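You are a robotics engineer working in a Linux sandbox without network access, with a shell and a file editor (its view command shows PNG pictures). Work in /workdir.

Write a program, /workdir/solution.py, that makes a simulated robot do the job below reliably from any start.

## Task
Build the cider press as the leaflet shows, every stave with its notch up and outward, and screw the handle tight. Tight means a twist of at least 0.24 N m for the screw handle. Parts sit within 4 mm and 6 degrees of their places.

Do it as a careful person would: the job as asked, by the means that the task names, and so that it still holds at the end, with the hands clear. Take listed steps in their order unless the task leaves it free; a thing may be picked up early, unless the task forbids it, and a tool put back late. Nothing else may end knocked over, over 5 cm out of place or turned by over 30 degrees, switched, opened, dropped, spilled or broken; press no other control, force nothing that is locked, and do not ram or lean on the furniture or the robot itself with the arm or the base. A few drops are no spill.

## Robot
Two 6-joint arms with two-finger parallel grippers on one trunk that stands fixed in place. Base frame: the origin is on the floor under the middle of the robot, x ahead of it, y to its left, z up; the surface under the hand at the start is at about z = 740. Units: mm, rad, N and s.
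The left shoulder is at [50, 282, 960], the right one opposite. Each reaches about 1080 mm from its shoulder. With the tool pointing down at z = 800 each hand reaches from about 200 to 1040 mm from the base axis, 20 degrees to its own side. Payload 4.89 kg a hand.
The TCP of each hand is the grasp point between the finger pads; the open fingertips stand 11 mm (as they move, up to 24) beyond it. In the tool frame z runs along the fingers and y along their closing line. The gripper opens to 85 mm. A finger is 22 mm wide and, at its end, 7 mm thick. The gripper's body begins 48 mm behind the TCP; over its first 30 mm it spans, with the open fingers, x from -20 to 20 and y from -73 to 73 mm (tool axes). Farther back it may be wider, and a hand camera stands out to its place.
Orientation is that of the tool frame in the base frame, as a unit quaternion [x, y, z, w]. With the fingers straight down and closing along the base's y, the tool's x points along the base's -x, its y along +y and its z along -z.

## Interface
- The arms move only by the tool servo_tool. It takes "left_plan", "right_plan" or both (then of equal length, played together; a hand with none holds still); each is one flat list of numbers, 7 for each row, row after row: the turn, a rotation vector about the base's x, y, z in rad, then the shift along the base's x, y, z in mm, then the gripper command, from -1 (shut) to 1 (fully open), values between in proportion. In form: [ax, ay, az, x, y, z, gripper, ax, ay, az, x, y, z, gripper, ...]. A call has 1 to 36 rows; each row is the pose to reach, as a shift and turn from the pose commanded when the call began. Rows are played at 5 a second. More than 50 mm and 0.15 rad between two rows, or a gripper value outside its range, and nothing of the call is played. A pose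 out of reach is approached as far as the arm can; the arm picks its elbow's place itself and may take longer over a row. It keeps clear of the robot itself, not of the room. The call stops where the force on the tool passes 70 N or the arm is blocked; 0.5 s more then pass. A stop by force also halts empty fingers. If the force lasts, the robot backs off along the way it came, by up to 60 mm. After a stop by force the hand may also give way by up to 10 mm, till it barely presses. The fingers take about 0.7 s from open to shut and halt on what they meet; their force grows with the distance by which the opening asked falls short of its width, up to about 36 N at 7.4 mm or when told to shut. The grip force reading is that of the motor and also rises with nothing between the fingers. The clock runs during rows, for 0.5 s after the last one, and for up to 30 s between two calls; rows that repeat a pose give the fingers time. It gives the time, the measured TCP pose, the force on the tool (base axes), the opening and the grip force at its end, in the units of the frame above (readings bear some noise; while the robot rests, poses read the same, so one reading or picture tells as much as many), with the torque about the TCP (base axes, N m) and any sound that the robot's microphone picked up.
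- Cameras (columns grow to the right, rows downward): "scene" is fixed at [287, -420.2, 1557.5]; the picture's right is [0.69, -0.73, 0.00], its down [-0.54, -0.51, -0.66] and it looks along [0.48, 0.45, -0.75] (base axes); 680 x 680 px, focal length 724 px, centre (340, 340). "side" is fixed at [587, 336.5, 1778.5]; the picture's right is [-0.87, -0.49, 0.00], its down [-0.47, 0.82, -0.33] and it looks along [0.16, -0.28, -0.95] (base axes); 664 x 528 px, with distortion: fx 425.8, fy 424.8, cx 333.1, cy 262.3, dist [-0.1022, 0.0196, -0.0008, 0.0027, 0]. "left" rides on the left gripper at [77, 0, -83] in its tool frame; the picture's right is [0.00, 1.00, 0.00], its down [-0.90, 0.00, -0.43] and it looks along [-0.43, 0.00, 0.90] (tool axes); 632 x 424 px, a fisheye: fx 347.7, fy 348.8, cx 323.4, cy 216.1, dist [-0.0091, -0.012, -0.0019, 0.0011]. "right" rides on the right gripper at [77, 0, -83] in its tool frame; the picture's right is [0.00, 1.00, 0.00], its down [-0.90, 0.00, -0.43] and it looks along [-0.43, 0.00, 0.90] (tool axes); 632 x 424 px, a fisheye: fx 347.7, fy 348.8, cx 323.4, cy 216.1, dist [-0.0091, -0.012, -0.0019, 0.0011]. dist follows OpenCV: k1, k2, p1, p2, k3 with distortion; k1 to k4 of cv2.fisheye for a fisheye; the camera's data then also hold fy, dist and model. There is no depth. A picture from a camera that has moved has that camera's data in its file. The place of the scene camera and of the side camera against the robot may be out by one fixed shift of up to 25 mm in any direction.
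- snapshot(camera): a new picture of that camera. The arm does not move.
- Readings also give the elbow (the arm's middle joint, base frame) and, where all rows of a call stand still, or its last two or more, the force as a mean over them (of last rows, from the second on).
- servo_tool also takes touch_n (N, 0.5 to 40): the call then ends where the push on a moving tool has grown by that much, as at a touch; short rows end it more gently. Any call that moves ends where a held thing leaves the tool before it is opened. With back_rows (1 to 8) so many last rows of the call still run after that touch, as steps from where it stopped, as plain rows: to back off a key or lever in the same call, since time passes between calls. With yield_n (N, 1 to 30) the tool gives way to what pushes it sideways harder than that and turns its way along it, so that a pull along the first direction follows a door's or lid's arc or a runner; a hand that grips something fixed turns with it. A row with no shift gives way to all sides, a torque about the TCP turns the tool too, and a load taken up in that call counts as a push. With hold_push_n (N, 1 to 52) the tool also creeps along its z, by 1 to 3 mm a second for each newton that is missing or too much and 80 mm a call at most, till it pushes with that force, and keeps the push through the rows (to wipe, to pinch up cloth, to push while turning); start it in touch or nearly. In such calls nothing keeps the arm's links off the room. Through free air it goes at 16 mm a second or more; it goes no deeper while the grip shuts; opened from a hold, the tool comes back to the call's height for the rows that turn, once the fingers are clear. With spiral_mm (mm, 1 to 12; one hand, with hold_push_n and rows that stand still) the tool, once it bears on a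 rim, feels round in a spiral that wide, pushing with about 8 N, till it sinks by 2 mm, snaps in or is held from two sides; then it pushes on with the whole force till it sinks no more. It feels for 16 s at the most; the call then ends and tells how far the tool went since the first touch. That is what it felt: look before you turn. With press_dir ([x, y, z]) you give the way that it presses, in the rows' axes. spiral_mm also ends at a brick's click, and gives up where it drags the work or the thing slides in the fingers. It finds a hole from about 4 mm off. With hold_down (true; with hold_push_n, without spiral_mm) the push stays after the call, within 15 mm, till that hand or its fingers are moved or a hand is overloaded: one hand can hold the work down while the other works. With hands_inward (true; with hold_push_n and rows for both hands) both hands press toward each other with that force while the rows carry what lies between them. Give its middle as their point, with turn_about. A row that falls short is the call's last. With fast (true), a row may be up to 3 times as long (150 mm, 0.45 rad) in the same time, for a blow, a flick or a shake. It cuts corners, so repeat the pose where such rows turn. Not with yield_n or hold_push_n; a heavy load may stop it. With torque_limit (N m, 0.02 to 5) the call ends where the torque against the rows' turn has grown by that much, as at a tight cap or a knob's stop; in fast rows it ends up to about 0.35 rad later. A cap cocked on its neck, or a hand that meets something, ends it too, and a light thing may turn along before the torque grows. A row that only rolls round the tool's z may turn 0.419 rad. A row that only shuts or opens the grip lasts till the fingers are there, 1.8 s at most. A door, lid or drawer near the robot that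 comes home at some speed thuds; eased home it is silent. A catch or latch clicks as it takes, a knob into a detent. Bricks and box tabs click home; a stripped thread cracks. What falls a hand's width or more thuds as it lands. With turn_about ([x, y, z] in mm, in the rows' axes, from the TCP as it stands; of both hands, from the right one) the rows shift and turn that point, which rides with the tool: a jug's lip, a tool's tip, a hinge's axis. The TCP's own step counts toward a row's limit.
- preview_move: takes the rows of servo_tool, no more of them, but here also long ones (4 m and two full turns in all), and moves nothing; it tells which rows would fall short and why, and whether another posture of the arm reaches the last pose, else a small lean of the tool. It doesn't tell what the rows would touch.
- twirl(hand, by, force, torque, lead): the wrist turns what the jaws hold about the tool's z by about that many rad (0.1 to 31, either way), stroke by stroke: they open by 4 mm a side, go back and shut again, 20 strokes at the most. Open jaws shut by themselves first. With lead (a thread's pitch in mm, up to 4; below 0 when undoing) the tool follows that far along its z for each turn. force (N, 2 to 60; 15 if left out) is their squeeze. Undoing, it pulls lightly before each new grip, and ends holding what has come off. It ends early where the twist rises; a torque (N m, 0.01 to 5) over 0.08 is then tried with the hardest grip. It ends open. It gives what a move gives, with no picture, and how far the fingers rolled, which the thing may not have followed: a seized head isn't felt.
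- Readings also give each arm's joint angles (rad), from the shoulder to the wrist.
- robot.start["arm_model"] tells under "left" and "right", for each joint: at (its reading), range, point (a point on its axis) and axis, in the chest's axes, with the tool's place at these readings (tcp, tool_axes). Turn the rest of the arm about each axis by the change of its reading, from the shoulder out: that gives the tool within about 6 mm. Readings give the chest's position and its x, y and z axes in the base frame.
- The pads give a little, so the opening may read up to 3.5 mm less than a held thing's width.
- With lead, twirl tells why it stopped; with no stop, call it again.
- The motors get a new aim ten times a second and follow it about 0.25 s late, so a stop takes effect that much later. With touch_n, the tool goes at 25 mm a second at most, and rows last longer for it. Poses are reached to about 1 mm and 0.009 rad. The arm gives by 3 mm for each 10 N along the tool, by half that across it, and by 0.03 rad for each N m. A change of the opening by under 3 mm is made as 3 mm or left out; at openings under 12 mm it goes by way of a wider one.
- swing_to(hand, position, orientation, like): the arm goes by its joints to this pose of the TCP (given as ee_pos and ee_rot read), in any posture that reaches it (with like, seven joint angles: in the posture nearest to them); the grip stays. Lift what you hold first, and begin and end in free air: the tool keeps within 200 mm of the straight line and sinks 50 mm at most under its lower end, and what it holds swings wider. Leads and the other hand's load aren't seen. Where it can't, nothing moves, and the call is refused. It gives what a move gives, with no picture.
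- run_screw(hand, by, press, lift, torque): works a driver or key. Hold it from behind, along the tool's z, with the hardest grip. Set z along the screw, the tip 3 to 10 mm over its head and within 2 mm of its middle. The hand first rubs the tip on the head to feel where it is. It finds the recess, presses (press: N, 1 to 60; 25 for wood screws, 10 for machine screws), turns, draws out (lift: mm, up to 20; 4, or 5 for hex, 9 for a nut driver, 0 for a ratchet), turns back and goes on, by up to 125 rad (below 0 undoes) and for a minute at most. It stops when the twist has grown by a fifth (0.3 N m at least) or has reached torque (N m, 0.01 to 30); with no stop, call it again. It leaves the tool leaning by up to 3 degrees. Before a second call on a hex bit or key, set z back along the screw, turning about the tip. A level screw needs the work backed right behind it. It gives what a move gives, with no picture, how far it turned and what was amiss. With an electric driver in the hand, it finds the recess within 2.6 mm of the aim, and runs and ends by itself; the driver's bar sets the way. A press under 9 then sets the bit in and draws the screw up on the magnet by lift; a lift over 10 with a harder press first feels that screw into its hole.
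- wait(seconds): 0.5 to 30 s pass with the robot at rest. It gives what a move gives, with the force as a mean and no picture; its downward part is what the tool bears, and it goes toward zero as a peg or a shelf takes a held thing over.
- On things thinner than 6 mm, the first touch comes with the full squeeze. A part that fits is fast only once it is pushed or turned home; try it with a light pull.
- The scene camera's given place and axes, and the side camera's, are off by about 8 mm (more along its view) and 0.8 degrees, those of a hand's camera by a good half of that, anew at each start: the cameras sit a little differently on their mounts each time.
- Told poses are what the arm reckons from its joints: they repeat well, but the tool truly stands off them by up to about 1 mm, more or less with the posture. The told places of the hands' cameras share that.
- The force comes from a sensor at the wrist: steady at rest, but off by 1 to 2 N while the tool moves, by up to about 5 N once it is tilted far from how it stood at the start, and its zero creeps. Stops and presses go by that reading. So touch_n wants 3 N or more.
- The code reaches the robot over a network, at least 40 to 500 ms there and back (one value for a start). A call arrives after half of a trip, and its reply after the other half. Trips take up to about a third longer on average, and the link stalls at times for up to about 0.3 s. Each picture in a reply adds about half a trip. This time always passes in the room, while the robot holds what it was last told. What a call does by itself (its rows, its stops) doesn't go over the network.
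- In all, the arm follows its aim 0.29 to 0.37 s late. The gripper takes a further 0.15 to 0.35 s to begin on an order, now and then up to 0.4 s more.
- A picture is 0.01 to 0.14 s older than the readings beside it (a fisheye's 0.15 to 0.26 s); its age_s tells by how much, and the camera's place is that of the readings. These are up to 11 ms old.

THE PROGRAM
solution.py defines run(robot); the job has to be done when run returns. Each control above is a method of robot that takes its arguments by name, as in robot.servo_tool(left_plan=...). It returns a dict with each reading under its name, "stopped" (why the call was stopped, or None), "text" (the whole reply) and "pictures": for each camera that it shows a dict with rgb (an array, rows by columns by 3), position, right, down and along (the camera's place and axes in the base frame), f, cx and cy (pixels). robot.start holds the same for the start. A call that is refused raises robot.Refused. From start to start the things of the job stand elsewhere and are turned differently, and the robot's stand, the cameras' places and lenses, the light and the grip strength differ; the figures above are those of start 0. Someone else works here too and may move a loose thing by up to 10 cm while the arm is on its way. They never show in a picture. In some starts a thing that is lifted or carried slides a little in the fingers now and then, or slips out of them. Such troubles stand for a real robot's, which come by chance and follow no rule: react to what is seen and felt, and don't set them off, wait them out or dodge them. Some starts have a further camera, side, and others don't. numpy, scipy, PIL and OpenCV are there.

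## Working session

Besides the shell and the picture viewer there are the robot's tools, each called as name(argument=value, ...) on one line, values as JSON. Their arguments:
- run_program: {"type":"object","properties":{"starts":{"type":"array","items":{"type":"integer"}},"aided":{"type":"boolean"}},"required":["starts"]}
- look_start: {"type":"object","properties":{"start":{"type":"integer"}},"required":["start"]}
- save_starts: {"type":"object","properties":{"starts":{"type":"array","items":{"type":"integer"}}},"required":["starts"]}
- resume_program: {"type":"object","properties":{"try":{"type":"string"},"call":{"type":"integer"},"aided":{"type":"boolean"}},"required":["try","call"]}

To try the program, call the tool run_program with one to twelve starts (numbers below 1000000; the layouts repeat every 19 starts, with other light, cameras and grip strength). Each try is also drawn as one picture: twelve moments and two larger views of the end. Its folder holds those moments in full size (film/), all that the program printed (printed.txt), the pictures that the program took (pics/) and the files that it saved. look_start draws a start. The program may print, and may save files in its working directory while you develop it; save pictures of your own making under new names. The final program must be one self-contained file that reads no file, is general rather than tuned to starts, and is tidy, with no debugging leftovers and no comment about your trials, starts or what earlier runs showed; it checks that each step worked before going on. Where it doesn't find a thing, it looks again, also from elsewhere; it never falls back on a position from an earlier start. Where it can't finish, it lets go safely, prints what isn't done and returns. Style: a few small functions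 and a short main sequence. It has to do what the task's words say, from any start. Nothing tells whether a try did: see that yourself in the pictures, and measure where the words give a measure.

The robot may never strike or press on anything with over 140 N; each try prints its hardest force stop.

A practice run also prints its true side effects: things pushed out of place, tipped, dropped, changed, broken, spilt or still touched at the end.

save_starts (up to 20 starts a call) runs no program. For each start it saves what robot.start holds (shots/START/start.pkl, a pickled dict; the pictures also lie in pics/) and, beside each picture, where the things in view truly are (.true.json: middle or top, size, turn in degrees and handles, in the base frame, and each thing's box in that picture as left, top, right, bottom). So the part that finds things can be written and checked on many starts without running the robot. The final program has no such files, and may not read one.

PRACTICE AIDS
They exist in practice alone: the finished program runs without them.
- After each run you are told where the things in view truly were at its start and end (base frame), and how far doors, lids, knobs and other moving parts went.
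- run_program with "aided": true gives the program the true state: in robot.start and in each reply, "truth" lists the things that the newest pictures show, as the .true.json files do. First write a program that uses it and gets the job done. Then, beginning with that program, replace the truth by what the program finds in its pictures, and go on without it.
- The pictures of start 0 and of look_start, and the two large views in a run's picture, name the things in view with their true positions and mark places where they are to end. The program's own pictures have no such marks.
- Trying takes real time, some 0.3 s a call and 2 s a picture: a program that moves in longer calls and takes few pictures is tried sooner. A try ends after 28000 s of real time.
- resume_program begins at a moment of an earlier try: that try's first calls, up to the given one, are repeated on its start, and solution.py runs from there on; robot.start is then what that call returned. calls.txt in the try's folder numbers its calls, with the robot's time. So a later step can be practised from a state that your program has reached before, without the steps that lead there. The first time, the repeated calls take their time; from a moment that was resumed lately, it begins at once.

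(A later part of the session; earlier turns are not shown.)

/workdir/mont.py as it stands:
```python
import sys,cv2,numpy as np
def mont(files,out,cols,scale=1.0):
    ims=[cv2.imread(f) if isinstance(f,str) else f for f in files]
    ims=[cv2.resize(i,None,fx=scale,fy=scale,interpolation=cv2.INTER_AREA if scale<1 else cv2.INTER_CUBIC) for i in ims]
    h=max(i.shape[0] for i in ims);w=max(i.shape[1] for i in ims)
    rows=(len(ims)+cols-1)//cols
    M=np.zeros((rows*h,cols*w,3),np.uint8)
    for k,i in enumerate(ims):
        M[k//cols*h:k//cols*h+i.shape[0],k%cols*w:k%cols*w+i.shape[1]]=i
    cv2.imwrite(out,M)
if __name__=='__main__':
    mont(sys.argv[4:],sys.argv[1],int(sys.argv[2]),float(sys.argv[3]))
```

View /workdir/v/a.png

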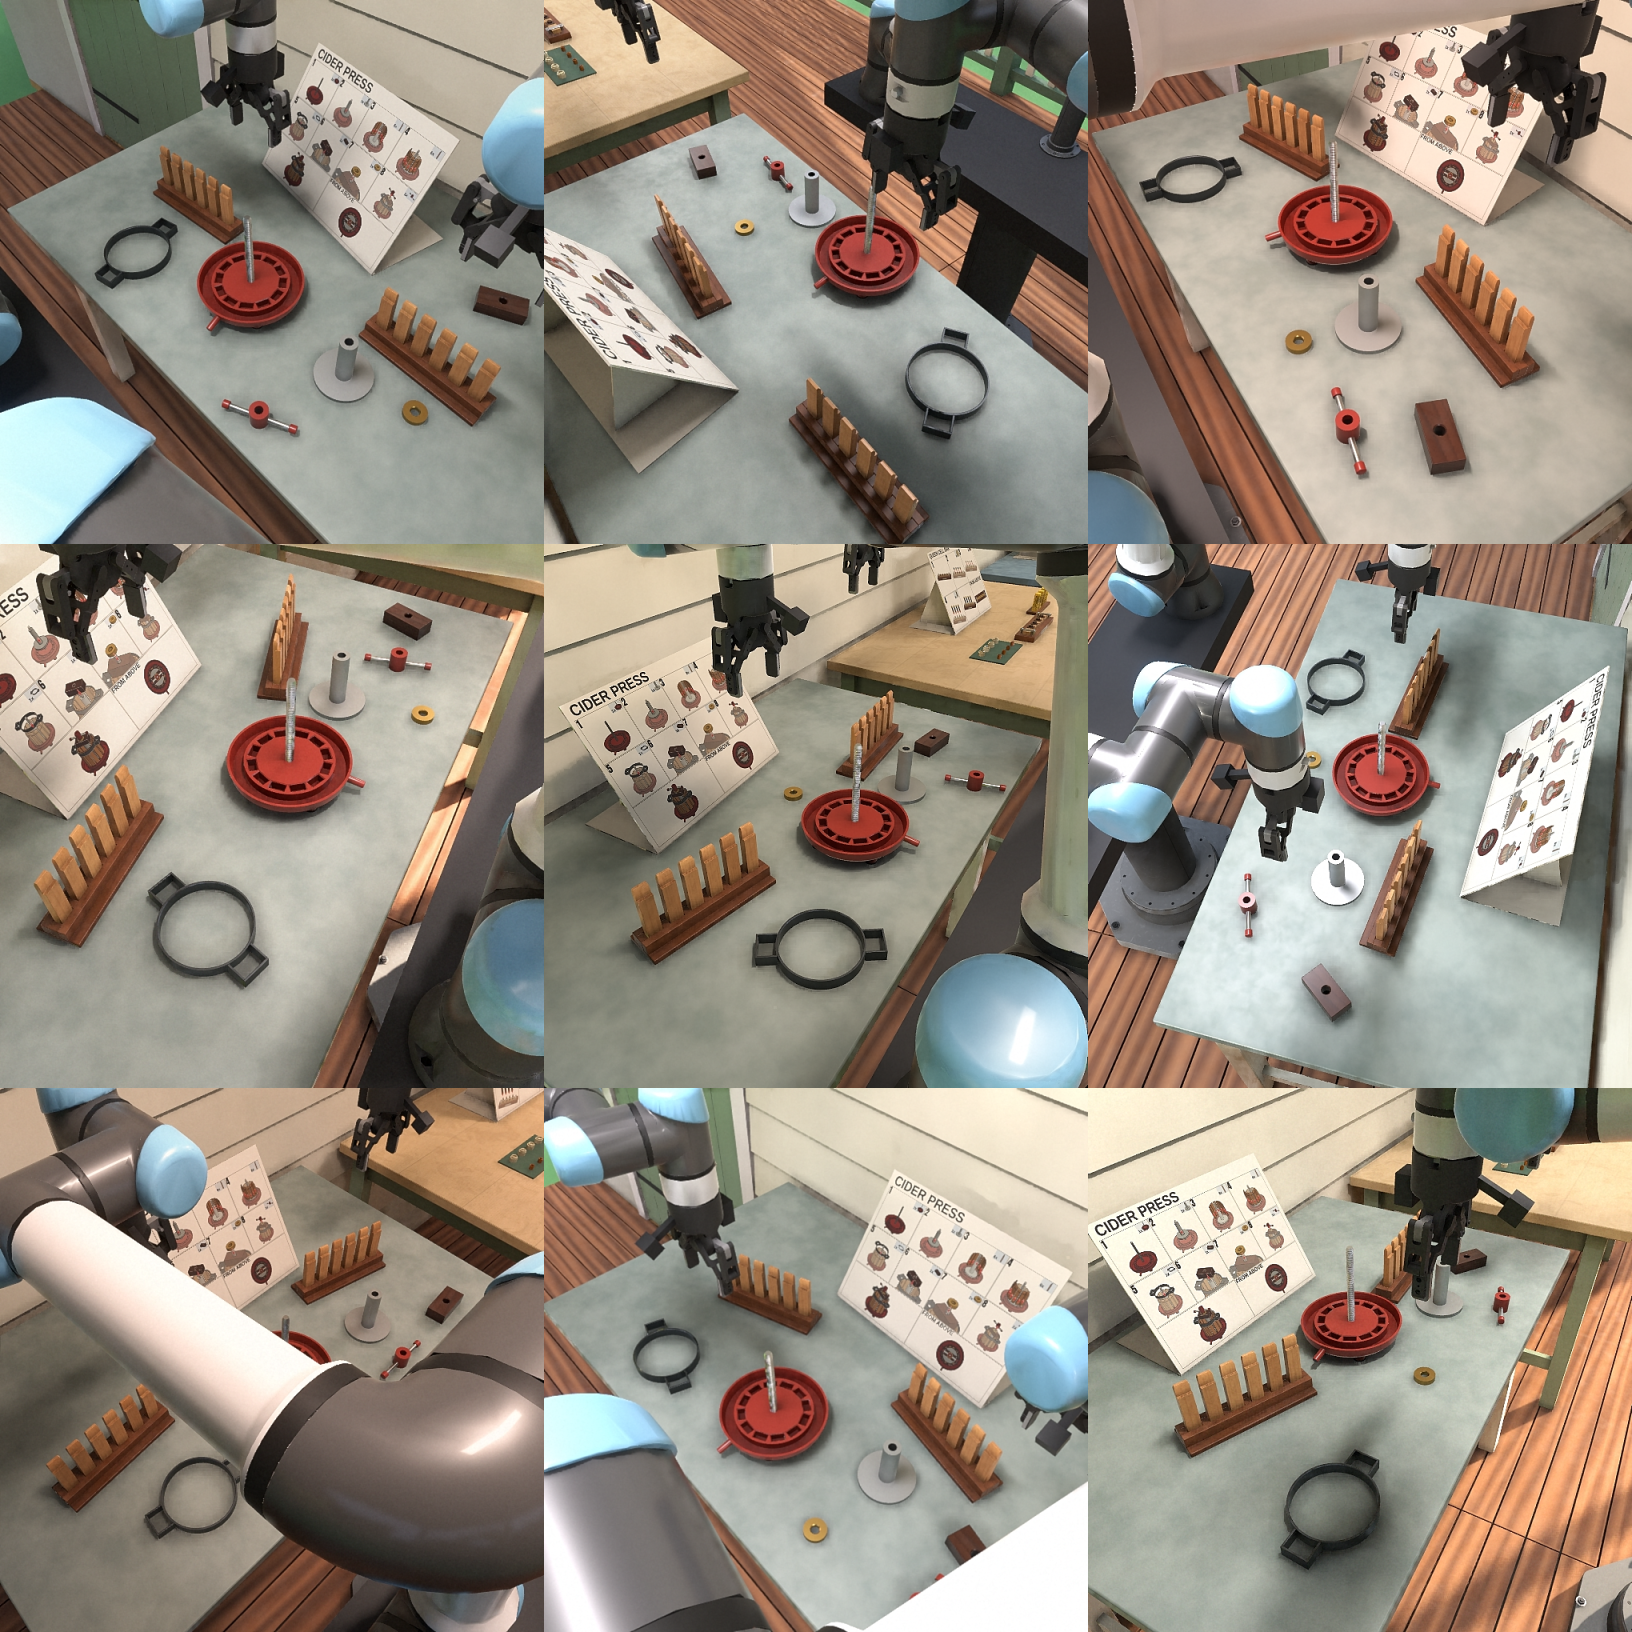

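View /workdir/v/b.png

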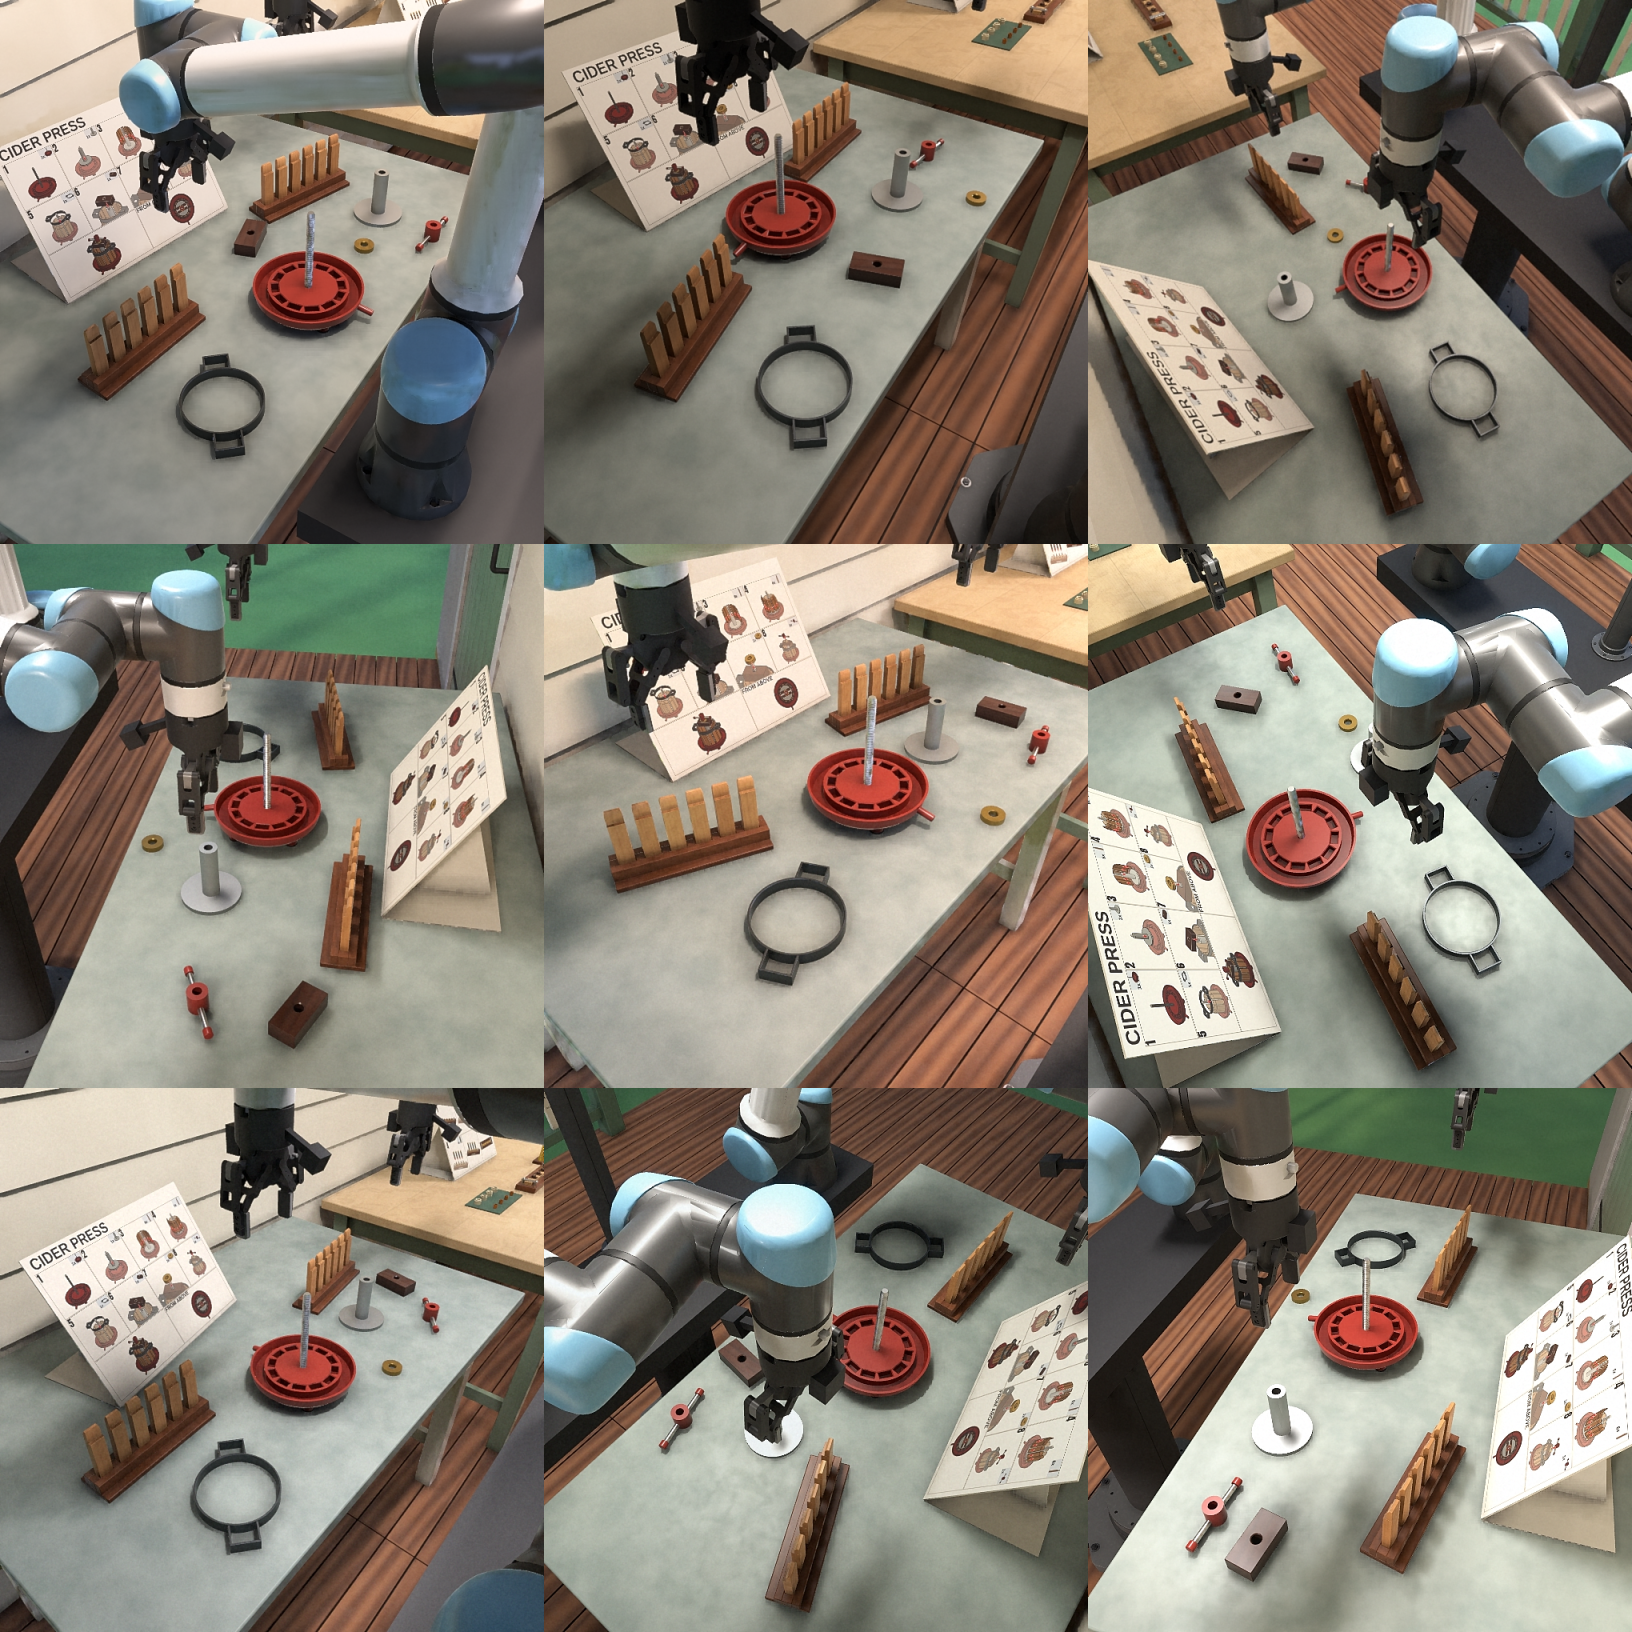

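View /workdir/v/c.png

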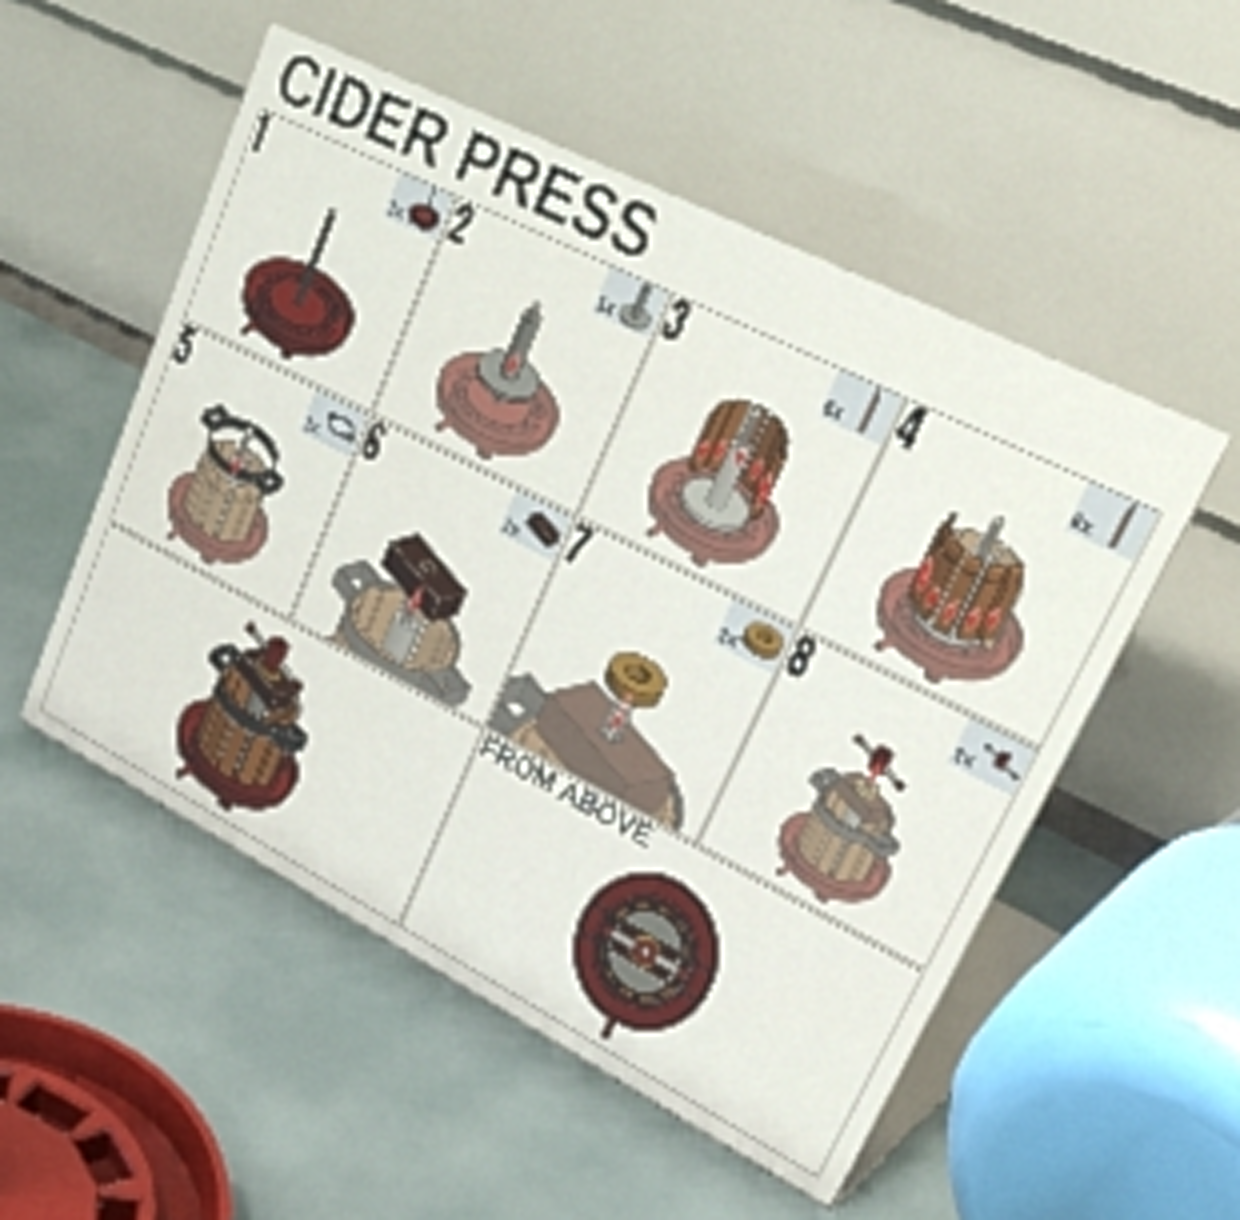

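```bash
cd /workdir; cat > tab.py <<'E'
import json,glob,pickle,numpy as np
for s in range(19):
    T={}
    for f in glob.glob(f'shots/{s}/pics/*.true.json'):
        for t in json.load(open(f))['things']:
            T[(t['name'],tuple(t['centre']))]=t
    d=pickle.load(open(f'shots/{s}/start.pkl','rb'))
    print('==',s,list(d['pictures']),d['left_ee_pos'],d['left_ee_rot'],d['right_ee_pos'],d['chest position'],d['chest axes'][0])
    st=[t for t in T.values() if t['name']=='basket stave']
    st.sort(key=lambda t:-t['centre'][1])
    for t in T.values():
        if t['name']!='basket stave': print('  ',t['name'],t['centre'],t['size'],t['yaw'],t['foot_top_z'])
    print('   staves',len(st),[(t['centre'][0],t['centre'][1],t['yaw']) for t in st][::1], st[0]['size'],st[0]['foot_top_z'])
E
python3 tab.py
```

```text
== 0 ['scene', 'right', 'left', 'side'] [593.1, 247.3, 1034.2] [0.0, 1.0, 0.0, 0.0] [714.8, -357.4, 1030.2] [0.2, 0.0, 959.9] [1.0, -0.0002, 0.0]
   cider press pan [752.0, 99.0, 840.0] [202.0, 227.0, 200.0] -85.0 [740.0, 940.0]
   basket hoop [680.0, 374.0, 750.0] [194.0, 134.0, 20.0] 100.0 [740.0, 760.0]
   pressing plate [714.0, -131.0, 792.0] [103.0, 103.0, 104.0] -87.0 [740.0, 844.0]
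   pressing block [688.0, -355.0, 754.0] [90.0, 44.0, 28.0] 21.0 [740.0, 768.0]
   staves 12 [(878.0, 444.0, 165.0), (869.0, 408.0, 165.0), (859.0, 371.0, 165.0), (849.0, 334.0, 165.0), (840.0, 297.0, 165.0), (830.0, 260.0, 165.0), (834.0, -132.0, -179.0), (834.0, -170.0, -179.0), (835.0, -208.0, -179.0), (835.0, -246.0, -179.0), (835.0, -284.0, -179.0), (836.0, -322.0, -179.0)] [13.0, 24.0, 112.0] [750.0, 862.0]
== 1 ['scene', 'right', 'left', 'side'] [587.4, 265.1, 1025.0] [0.0, 1.0, 0.0, 0.0] [515.1, -220.1, 1107.6] [0.1, 0.1, 959.9] [1.0, -0.0002, 0.0]
   cider press pan [475.0, 180.0, 840.0] [202.0, 227.0, 200.0] -80.0 [740.0, 940.0]
   basket hoop [391.0, 421.0, 750.0] [194.0, 134.0, 20.0] 11.0 [740.0, 760.0]
   pressing plate [476.0, -62.0, 792.0] [103.0, 103.0, 104.0] -172.0 [740.0, 844.0]
   pressing block [792.0, -174.0, 754.0] [90.0, 44.0, 28.0] -67.0 [740.0, 768.0]
   staves 12 [(560.0, 532.0, -177.0), (562.0, 494.0, -177.0), (564.0, 456.0, -177.0), (566.0, 418.0, -177.0), (568.0, 380.0, -177.0), (569.0, 342.0, -177.0), (590.0, -53.0, 179.0), (589.0, -91.0, 179.0), (589.0, -129.0, 179.0), (588.0, -167.0, 179.0), (587.0, -205.0, 179.0), (586.0, -243.0, 179.0)] [13.0, 24.0, 112.0] [750.0, 862.0]
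== 2 ['scene', 'right', 'left', 'side'] [550.5, 106.0, 1055.0] [0.0, 1.0, 0.0, 0.0] [642.6, -489.1, 1067.7] [-0.1, 0.0, 960.0] [1.0, -0.0002, 0.0]
   cider press pan [476.0, -38.0, 840.0] [202.0, 227.0, 200.0] 89.0 [740.0, 940.0]
   basket hoop [531.0, 242.0, 750.0] [194.0, 134.0, 20.0] -146.0 [740.0, 760.0]
   pressing plate [453.0, -227.0, 792.0] [103.0, 103.0, 104.0] -77.0 [740.0, 844.0]
   pressing block [562.0, -513.0, 754.0] [90.0, 44.0, 28.0] -106.0 [740.0, 768.0]
   staves 12 [(742.0, 351.0, -179.0), (742.0, 313.0, -179.0), (742.0, 275.0, -179.0), (743.0, 237.0, -179.0), (743.0, 199.0, -179.0), (743.0, 161.0, -179.0), (758.0, -146.0, 174.0), (754.0, -184.0, 174.0), (750.0, -221.0, 174.0), (746.0, -259.0, 174.0), (742.0, -297.0, 174.0), (738.0, -335.0, 174.0)] [13.0, 24.0, 112.0] [750.0, 862.0]
== 3 ['scene', 'right', 'left', 'side'] [608.7, 280.0, 1022.4] [0.0, 1.0, -0.001, 0.0] [597.2, -281.9, 1109.4] [-0.1, -0.1, 959.9] [1.0, -0.0002, 0.0]
   cider press pan [533.0, 58.0, 840.0] [202.0, 227.0, 200.0] -108.0 [740.0, 940.0]
   basket hoop [385.0, 350.0, 750.0] [194.0, 134.0, 20.0] -4.0 [740.0, 760.0]
   pressing plate [477.0, -160.0, 792.0] [103.0, 103.0, 104.0] -102.0 [740.0, 844.0]
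   pressing block [450.0, -373.0, 754.0] [90.0, 44.0, 28.0] 68.0 [740.0, 768.0]
   staves 12 [(570.0, 434.0, -164.0), (580.0, 398.0, -164.0), (591.0, 361.0, -164.0), (602.0, 325.0, -164.0), (612.0, 288.0, -164.0), (623.0, 252.0, -164.0), (631.0, -144.0, 175.0), (627.0, -182.0, 175.0), (624.0, -220.0, 175.0), (620.0, -258.0, 175.0), (617.0, -296.0, 175.0), (613.0, -333.0, 175.0)] [13.0, 24.0, 112.0] [750.0, 862.0]
== 4 ['scene', 'right', 'left', 'side'] [573.9, 288.8, 1102.6] [0.0, 1.0, 0.0, 0.0] [664.7, -197.5, 1014.4] [0.1, -0.1, 960.1] [1.0, -0.0002, 0.0]
   cider press pan [433.0, 98.0, 840.0] [202.0, 227.0, 200.0] -82.0 [740.0, 940.0]
   basket hoop [423.0, 406.0, 750.0] [194.0, 134.0, 20.0] -17.0 [740.0, 760.0]
   pressing plate [446.0, -104.0, 792.0] [103.0, 103.0, 104.0] -90.0 [740.0, 844.0]
   pressing block [408.0, -380.0, 754.0] [90.0, 44.0, 28.0] -19.0 [740.0, 768.0]
   staves 12 [(598.0, 484.0, -175.0), (601.0, 447.0, -175.0), (605.0, 409.0, -175.0), (608.0, 371.0, -175.0), (611.0, 333.0, -175.0), (614.0, 295.0, -175.0), (556.0, -79.0, -162.0), (568.0, -116.0, -162.0), (580.0, -152.0, -162.0), (592.0, -188.0, -162.0), (604.0, -224.0, -162.0), (616.0, -260.0, -162.0)] [13.0, 24.0, 112.0] [750.0, 862.0]
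== 5 ['scene', 'right', 'left', 'side'] [553.9, 87.5, 1062.4] [0.0, 1.0, 0.0, 0.0] [648.8, -431.6, 1085.1] [0.0, -0.4, 959.9] [1.0, 0.0, 0.0]
   cider press pan [407.0, -12.0, 840.0] [202.0, 227.0, 200.0] -81.0 [740.0, 940.0]
   basket hoop [328.0, 255.0, 750.0] [194.0, 134.0, 20.0] 36.0 [740.0, 760.0]
   pressing plate [410.0, -200.0, 792.0] [103.0, 103.0, 104.0] -90.0 [740.0, 844.0]
   pressing block [430.0, -409.0, 754.0] [90.0, 44.0, 28.0] 82.0 [740.0, 768.0]
   staves 12 [(548.0, 377.0, 168.0), (540.0, 340.0, 168.0), (532.0, 303.0, 168.0), (524.0, 266.0, 168.0), (517.0, 228.0, 168.0), (509.0, 191.0, 168.0), (532.0, -208.0, -176.0), (535.0, -246.0, -176.0), (537.0, -284.0, -176.0), (539.0, -322.0, -176.0), (542.0, -360.0, -176.0), (544.0, -398.0, -176.0)] [13.0, 24.0, 112.0] [750.0, 862.0]
== 6 ['scene', 'right', 'left', 'side'] [627.8, 220.0, 1034.7] [0.0, 1.0, 0.0, 0.001] [572.2, -309.5, 1102.0] [-0.1, -0.1, 960.0] [1.0, -0.0002, 0.0]
   cider press pan [640.0, 43.0, 840.0] [202.0, 227.0, 200.0] 94.0 [740.0, 940.0]
   basket hoop [459.0, 289.0, 750.0] [194.0, 134.0, 20.0] 75.0 [740.0, 760.0]
   pressing plate [603.0, -207.0, 792.0] [103.0, 103.0, 104.0] -87.0 [740.0, 844.0]
   pressing block [644.0, -427.0, 754.0] [90.0, 44.0, 28.0] 143.0 [740.0, 768.0]
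   staves 12 [(667.0, 391.0, 174.0), (663.0, 353.0, 174.0), (659.0, 316.0, 174.0), (655.0, 278.0, 174.0), (651.0, 240.0, 174.0), (647.0, 202.0, 174.0), (733.0, -112.0, 174.0), (729.0, -150.0, 174.0), (725.0, -187.0, 174.0), (721.0, -225.0, 174.0), (717.0, -263.0, 174.0), (713.0, -301.0, 174.0)] [13.0, 24.0, 112.0] [750.0, 862.0]
== 7 ['scene', 'right', 'left', 'side'] [631.1, 308.5, 1102.4] [0.0, 1.0, 0.0, 0.0] [647.6, -265.0, 1055.8] [-0.0, -0.1, 960.0] [1.0, -0.0002, 0.0]
   cider press pan [552.0, 94.0, 840.0] [202.0, 227.0, 200.0] 112.0 [740.0, 940.0]
   basket hoop [465.0, 373.0, 750.0] [194.0, 134.0, 20.0] -96.0 [740.0, 760.0]
   pressing plate [515.0, -154.0, 792.0] [103.0, 103.0, 104.0] 68.0 [740.0, 844.0]
   pressing block [427.0, -323.0, 754.0] [90.0, 44.0, 28.0] 96.0 [740.0, 768.0]
   staves 12 [(626.0, 528.0, -173.0), (631.0, 490.0, -173.0), (635.0, 452.0, -173.0), (640.0, 415.0, -173.0), (644.0, 377.0, -173.0), (648.0, 339.0, -173.0), (681.0, -131.0, 169.0), (674.0, -168.0, 169.0), (666.0, -206.0, 169.0), (659.0, -243.0, 169.0), (652.0, -280.0, 169.0), (645.0, -318.0, 169.0)] [13.0, 24.0, 112.0] [750.0, 862.0]
== 8 ['scene', 'right', 'left', 'side'] [537.1, 161.2, 1040.1] [0.0, 1.0, 0.0, 0.001] [672.7, -388.5, 1041.7] [0.0, 0.1, 960.0] [1.0, -0.0002, 0.0]
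   cider press pan [538.0, 40.0, 840.0] [202.0, 227.0, 200.0] -93.0 [740.0, 940.0]
   basket hoop [488.0, 315.0, 750.0] [194.0, 134.0, 20.0] -107.0 [740.0, 760.0]
   pressing plate [620.0, -185.0, 792.0] [103.0, 103.0, 104.0] -89.0 [740.0, 844.0]
   pressing block [612.0, -379.0, 754.0] [90.0, 44.0, 28.0] -105.0 [740.0, 768.0]
   staves 12 [(712.0, 379.0, -163.0), (724.0, 342.0, -163.0), (735.0, 306.0, -163.0), (746.0, 270.0, -163.0), (758.0, 234.0, -163.0), (769.0, 197.0, -163.0), (769.0, -116.0, 168.0), (761.0, -153.0, 168.0), (753.0, -190.0, 168.0), (745.0, -227.0, 168.0), (738.0, -265.0, 168.0), (730.0, -302.0, 168.0)] [13.0, 24.0, 112.0] [750.0, 862.0]
== 9 ['scene', 'right', 'left', 'side'] [586.3, 280.3, 1062.6] [0.001, 1.0, 0.0, 0.0] [588.8, -247.5, 1043.0] [-0.0, 0.0, 960.0] [1.0, -0.0002, 0.0]
   cider press pan [829.0, 88.0, 840.0] [202.0, 227.0, 200.0] 176.0 [740.0, 940.0]
   basket hoop [649.0, 447.0, 750.0] [194.0, 134.0, 20.0] -92.0 [740.0, 760.0]
   pressing plate [712.0, -112.0, 792.0] [103.0, 103.0, 104.0] -95.0 [740.0, 844.0]
   pressing block [719.0, -296.0, 754.0] [90.0, 44.0, 28.0] 56.0 [740.0, 768.0]
   staves 12 [(917.0, 438.0, 155.0), (901.0, 404.0, 155.0), (885.0, 369.0, 155.0), (869.0, 335.0, 155.0), (853.0, 300.0, 155.0), (838.0, 266.0, 155.0), (830.0, -93.0, -177.0), (831.0, -131.0, -177.0), (833.0, -169.0, -177.0), (835.0, -207.0, -177.0), (837.0, -245.0, -177.0), (839.0, -282.0, -177.0)] [13.0, 24.0, 112.0] [750.0, 862.0]
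== 10 ['scene', 'right', 'left', 'side'] [517.1, 302.8, 1030.3] [0.0, 1.0, 0.0, 0.0] [622.1, -206.3, 1030.7] [0.1, -0.1, 959.9] [1.0, -0.0002, 0.0]
   cider press pan [368.0, 135.0, 840.0] [202.0, 227.0, 200.0] -85.0 [740.0, 940.0]
   basket hoop [373.0, 423.0, 750.0] [194.0, 134.0, 20.0] -48.0 [740.0, 760.0]
   pressing plate [394.0, -194.0, 792.0] [103.0, 103.0, 104.0] 55.0 [740.0, 844.0]
   pressing block [569.0, 38.0, 754.0] [90.0, 44.0, 28.0] 107.0 [740.0, 768.0]
   staves 12 [(569.0, 483.0, 174.0), (565.0, 445.0, 174.0), (561.0, 407.0, 174.0), (558.0, 369.0, 174.0), (554.0, 332.0, 174.0), (550.0, 294.0, 174.0), (597.0, -71.0, 161.0), (585.0, -107.0, 161.0), (573.0, -143.0, 161.0), (561.0, -179.0, 161.0), (548.0, -215.0, 161.0), (536.0, -251.0, 161.0)] [13.0, 24.0, 112.0] [750.0, 862.0]
== 11 ['scene', 'right', 'left', 'side'] [600.4, 299.8, 1092.6] [0.001, 1.0, 0.003, 0.001] [493.5, -265.0, 1095.0] [0.2, 0.2, 960.0] [1.0, -0.0002, 0.0]
   cider press pan [689.0, 108.0, 840.0] [202.0, 227.0, 200.0] 175.0 [740.0, 940.0]
   basket hoop [458.0, 367.0, 750.0] [194.0, 134.0, 20.0] 127.0 [740.0, 760.0]
   pressing plate [550.0, -115.0, 792.0] [103.0, 103.0, 104.0] -91.0 [740.0, 844.0]
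   pressing block [480.0, 110.0, 754.0] [90.0, 44.0, 28.0] 18.0 [740.0, 768.0]
   staves 12 [(633.0, 470.0, -169.0), (640.0, 433.0, -169.0), (647.0, 396.0, -169.0), (654.0, 358.0, -169.0), (661.0, 321.0, -169.0), (668.0, 284.0, -169.0), (763.0, -76.0, -180.0), (763.0, -114.0, -180.0), (763.0, -152.0, -180.0), (764.0, -190.0, -180.0), (764.0, -228.0, -180.0), (764.0, -266.0, -180.0)] [13.0, 24.0, 112.0] [750.0, 862.0]
== 12 ['scene', 'right', 'left', 'side'] [537.4, 157.8, 1095.5] [0.0, 1.0, -0.001, 0.0] [574.2, -275.1, 1014.4] [-0.0, -0.0, 959.9] [1.0, -0.0002, 0.0]
   cider press pan [491.0, 55.0, 840.0] [202.0, 227.0, 200.0] 79.0 [740.0, 940.0]
   basket hoop [500.0, 357.0, 750.0] [194.0, 134.0, 20.0] -98.0 [740.0, 760.0]
   pressing plate [695.0, -9.0, 792.0] [103.0, 103.0, 104.0] -83.0 [740.0, 844.0]
   pressing block [458.0, -363.0, 754.0] [90.0, 44.0, 28.0] 134.0 [740.0, 768.0]
   staves 12 [(718.0, 448.0, 166.0), (708.0, 411.0, 166.0), (699.0, 374.0, 166.0), (689.0, 337.0, 166.0), (680.0, 301.0, 166.0), (670.0, 264.0, 166.0), (570.0, -201.0, -176.0), (573.0, -239.0, -176.0), (576.0, -277.0, -176.0), (579.0, -314.0, -176.0), (582.0, -352.0, -176.0), (585.0, -390.0, -176.0)] [13.0, 24.0, 112.0] [750.0, 862.0]
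== 13 ['scene', 'right', 'left', 'side'] [522.4, 289.5, 1076.8] [0.0, 1.0, 0.0, 0.0] [568.5, -293.4, 1038.4] [-0.1, -0.1, 959.9] [1.0, 0.0, 0.0]
   cider press pan [593.0, 55.0, 840.0] [202.0, 227.0, 200.0] -91.0 [740.0, 940.0]
   basket hoop [502.0, 320.0, 750.0] [194.0, 134.0, 20.0] -22.0 [740.0, 760.0]
   pressing plate [537.0, -152.0, 792.0] [103.0, 103.0, 104.0] 98.0 [740.0, 844.0]
   pressing block [710.0, -392.0, 754.0] [90.0, 44.0, 28.0] 63.0 [740.0, 768.0]
   staves 12 [(692.0, 464.0, -170.0), (699.0, 427.0, -170.0), (706.0, 389.0, -170.0), (713.0, 352.0, -170.0), (720.0, 315.0, -170.0), (727.0, 277.0, -170.0), (774.0, -77.0, 178.0), (772.0, -115.0, 178.0), (771.0, -153.0, 178.0), (770.0, -190.0, 178.0), (769.0, -228.0, 178.0), (768.0, -266.0, 178.0)] [13.0, 24.0, 112.0] [750.0, 862.0]
== 14 ['scene', 'right', 'left', 'side'] [667.8, 369.3, 1023.1] [0.001, 1.0, 0.0, 0.0] [605.9, -221.8, 1044.8] [0.0, 0.1, 960.1] [1.0, -0.0002, 0.0]
   cider press pan [580.0, 79.0, 840.0] [202.0, 227.0, 200.0] -85.0 [740.0, 940.0]
   basket hoop [502.0, 351.0, 750.0] [194.0, 134.0, 20.0] 116.0 [740.0, 760.0]
   pressing plate [595.0, -127.0, 792.0] [103.0, 103.0, 104.0] -94.0 [740.0, 844.0]
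   pressing block [550.0, -314.0, 754.0] [90.0, 44.0, 28.0] 7.0 [740.0, 768.0]
   staves 12 [(755.0, 446.0, 154.0), (739.0, 412.0, 154.0), (722.0, 378.0, 154.0), (705.0, 344.0, 154.0), (688.0, 310.0, 154.0), (671.0, 276.0, 154.0), (775.0, -82.0, 166.0), (766.0, -119.0, 166.0), (756.0, -156.0, 166.0), (747.0, -193.0, 166.0), (738.0, -230.0, 166.0), (729.0, -267.0, 166.0)] [13.0, 24.0, 112.0] [750.0, 862.0]
== 15 ['scene', 'right', 'left', 'side'] [636.6, 177.2, 1025.5] [0.001, 1.0, 0.0, 0.0] [649.3, -392.4, 1020.4] [-0.0, 0.1, 960.0] [1.0, -0.0002, 0.0]
   cider press pan [708.0, 13.0, 840.0] [202.0, 227.0, 200.0] -97.0 [740.0, 940.0]
   basket hoop [566.0, 292.0, 750.0] [194.0, 134.0, 20.0] 80.0 [740.0, 760.0]
   pressing plate [494.0, -77.0, 792.0] [103.0, 103.0, 104.0] -107.0 [740.0, 844.0]
   pressing block [658.0, -370.0, 754.0] [90.0, 44.0, 28.0] 133.0 [740.0, 768.0]
   staves 12 [(737.0, 425.0, 173.0), (732.0, 387.0, 173.0), (728.0, 350.0, 173.0), (723.0, 312.0, 173.0), (719.0, 274.0, 173.0), (714.0, 236.0, 173.0), (808.0, -149.0, 173.0), (803.0, -186.0, 173.0), (798.0, -224.0, 173.0), (793.0, -262.0, 173.0), (788.0, -299.0, 173.0), (783.0, -337.0, 173.0)] [13.0, 24.0, 112.0] [750.0, 862.0]
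== 16 ['scene', 'right', 'left', 'side'] [545.4, 129.6, 1103.5] [0.0, 1.0, 0.0, 0.0] [586.4, -392.2, 1024.9] [-0.0, 0.0, 960.1] [1.0, -0.0002, 0.0]
   cider press pan [547.0, 31.0, 840.0] [202.0, 227.0, 200.0] 90.0 [740.0, 940.0]
   basket hoop [449.0, 308.0, 750.0] [194.0, 134.0, 20.0] 140.0 [740.0, 760.0]
   pressing plate [563.0, -233.0, 792.0] [103.0, 103.0, 104.0] 2.0 [740.0, 844.0]
   pressing block [574.0, -411.0, 754.0] [90.0, 44.0, 28.0] 170.0 [740.0, 768.0]
   staves 12 [(622.0, 423.0, -178.0), (624.0, 385.0, -178.0), (625.0, 347.0, -178.0), (627.0, 309.0, -178.0), (628.0, 271.0, -178.0), (630.0, 233.0, -178.0), (684.0, -198.0, -172.0), (690.0, -236.0, -172.0), (695.0, -274.0, -172.0), (701.0, -311.0, -172.0), (706.0, -349.0, -172.0), (711.0, -386.0, -172.0)] [13.0, 24.0, 112.0] [750.0, 862.0]
== 17 ['scene', 'right', 'left', 'side'] [676.3, 335.0, 1021.4] [0.0, 1.0, 0.0, 0.0] [534.3, -169.1, 1046.1] [0.1, 0.1, 959.9] [1.0, -0.0002, 0.0]
   cider press pan [456.0, 132.0, 840.0] [202.0, 227.0, 200.0] -99.0 [740.0, 940.0]
   basket hoop [338.0, 410.0, 750.0] [194.0, 134.0, 20.0] 33.0 [740.0, 760.0]
   pressing plate [419.0, -107.0, 792.0] [103.0, 103.0, 104.0] -83.0 [740.0, 844.0]
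   pressing block [282.0, -40.0, 754.0] [90.0, 44.0, 28.0] -9.0 [740.0, 768.0]
   staves 12 [(513.0, 520.0, 180.0), (513.0, 482.0, 180.0), (513.0, 444.0, 180.0), (512.0, 406.0, 180.0), (512.0, 368.0, 180.0), (512.0, 330.0, 180.0), (541.0, -114.0, -158.0), (555.0, -149.0, -158.0), (570.0, -184.0, -158.0), (584.0, -219.0, -158.0), (599.0, -255.0, -158.0), (613.0, -290.0, -158.0)] [13.0, 24.0, 112.0] [750.0, 862.0]
== 18 ['scene', 'right', 'left', 'side'] [668.0, 429.0, 1053.2] [-0.001, 1.0, 0.0, 0.0] [539.4, -153.3, 1065.1] [-0.0, 0.1, 959.9] [1.0, -0.0002, 0.0]
   cider press pan [557.0, 131.0, 840.0] [202.0, 227.0, 200.0] -95.0 [740.0, 940.0]
   basket hoop [497.0, 439.0, 750.0] [194.0, 134.0, 20.0] -137.0 [740.0, 760.0]
   pressing plate [501.0, -126.0, 792.0] [103.0, 103.0, 104.0] 47.0 [740.0, 844.0]
   pressing block [552.0, -330.0, 754.0] [90.0, 44.0, 28.0] 80.0 [740.0, 768.0]
   staves 12 [(691.0, 502.0, 174.0), (687.0, 465.0, 174.0), (683.0, 427.0, 174.0), (679.0, 389.0, 174.0), (675.0, 351.0, 174.0), (671.0, 313.0, 174.0), (768.0, -88.0, 169.0), (761.0, -125.0, 169.0), (753.0, -162.0, 169.0), (746.0, -199.0, 169.0), (739.0, -237.0, 169.0), (731.0, -274.0, 169.0)] [13.0, 24.0, 112.0] [750.0, 862.0]
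```

look_start(start=5)

```text
time_s: 0.0
left_ee_pos: [553.9, 87.5, 1062.4]
left_ee_rot: [0.0, 1.0, 0.0, 0.0]
left_contact_force: [0.0, 0.0, 0.0]
left_wrist_torque: [0.0, 0.0, 0.0]
left_width: 85.3
left_finger_force: 0.1
left_joint angles: [0.367, 0.223, 0.0, 1.527, 1.751, 1.571, 0.367]
left_elbow: [144.9, 379.9, 1374.0]
right_ee_pos: [648.8, -431.6, 1085.1]
right_ee_rot: [0.0, 1.0, 0.0, 0.0]
right_contact_force: [0.0, 0.0, 0.0]
right_wrist_torque: [0.0, 0.0, 0.0]
right_width: 85.3
right_finger_force: 0.1
right_joint angles: [-0.25, 0.201, 0.0, 1.496, 1.696, 1.571, -0.25]
right_elbow: [144.2, -433.9, 1376.2]
chest position: [0.0, -0.4, 959.9]
chest axes: [[1.0, 0.0, 0.0], [0.0, 1.0, 0.0], [0.0, 0.0, 1.0]]
pictures: runs/002_start5/pics/000_scene.png, runs/002_start5/pics/000_right.png, runs/002_start5/pics/000_left.png, runs/002_start5/pics/000_side.png
```

View /workdir/runs/002_start5/pics/000_scene.png

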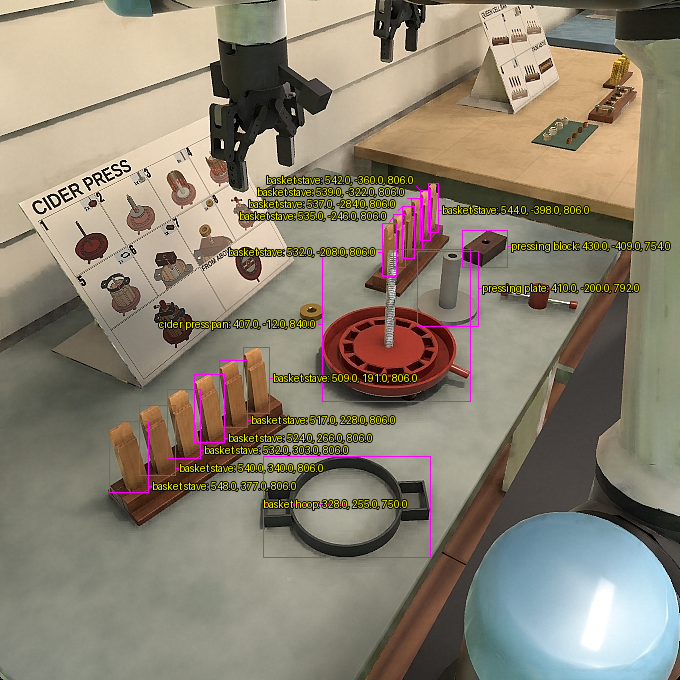

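```bash
cd /workdir; python3 mont.py v/a.png 4 0.7 shots/{0,1,2,3,4,5,6,7,8,9,10,11,12,13,14,15,16,17,18}/pics/000_left.png; python3 mont.py v/b.png 4 0.7 shots/{0,1,2,3,4,5,6,7,8,9,10,11,12,13,14,15,16,17,18}/pics/000_right.png; cat shots/{1,2,3}/pics/000_left.json
```

```text
{"position": [510.2, 266.2, 1108.1], "right": [0.0, 1.0, 0.0], "down": [0.9028, -0.0001, 0.4301], "along": [0.4301, -0.0, -0.9028], "f": 347.7, "cx": 323.4, "cy": 216.1, "fy": 348.8, "dist": [-0.0091, -0.012, -0.0019, 0.0011], "model": "fisheye", "age_s": 0.233}{"position": [472.7, 105.8, 1138.2], "right": [-0.0002, 1.0, 0.0003], "down": [0.9018, 0.0001, 0.4321], "along": [0.4321, 0.0003, -0.9018], "f": 347.7, "cx": 323.4, "cy": 216.1, "fy": 348.8, "dist": [-0.0091, -0.012, -0.0019, 0.0011], "model": "fisheye", "age_s": 0.216}{"position": [531.4, 279.9, 1105.8], "right": [-0.0005, 1.0, 0.0003], "down": [0.9017, 0.0003, 0.4322], "along": [0.4322, 0.0005, -0.9017], "f": 347.7, "cx": 323.4, "cy": 216.1, "fy": 348.8, "dist": [-0.0091, -0.012, -0.0019, 0.0011], "model": "fisheye", "age_s": 0.253}
```

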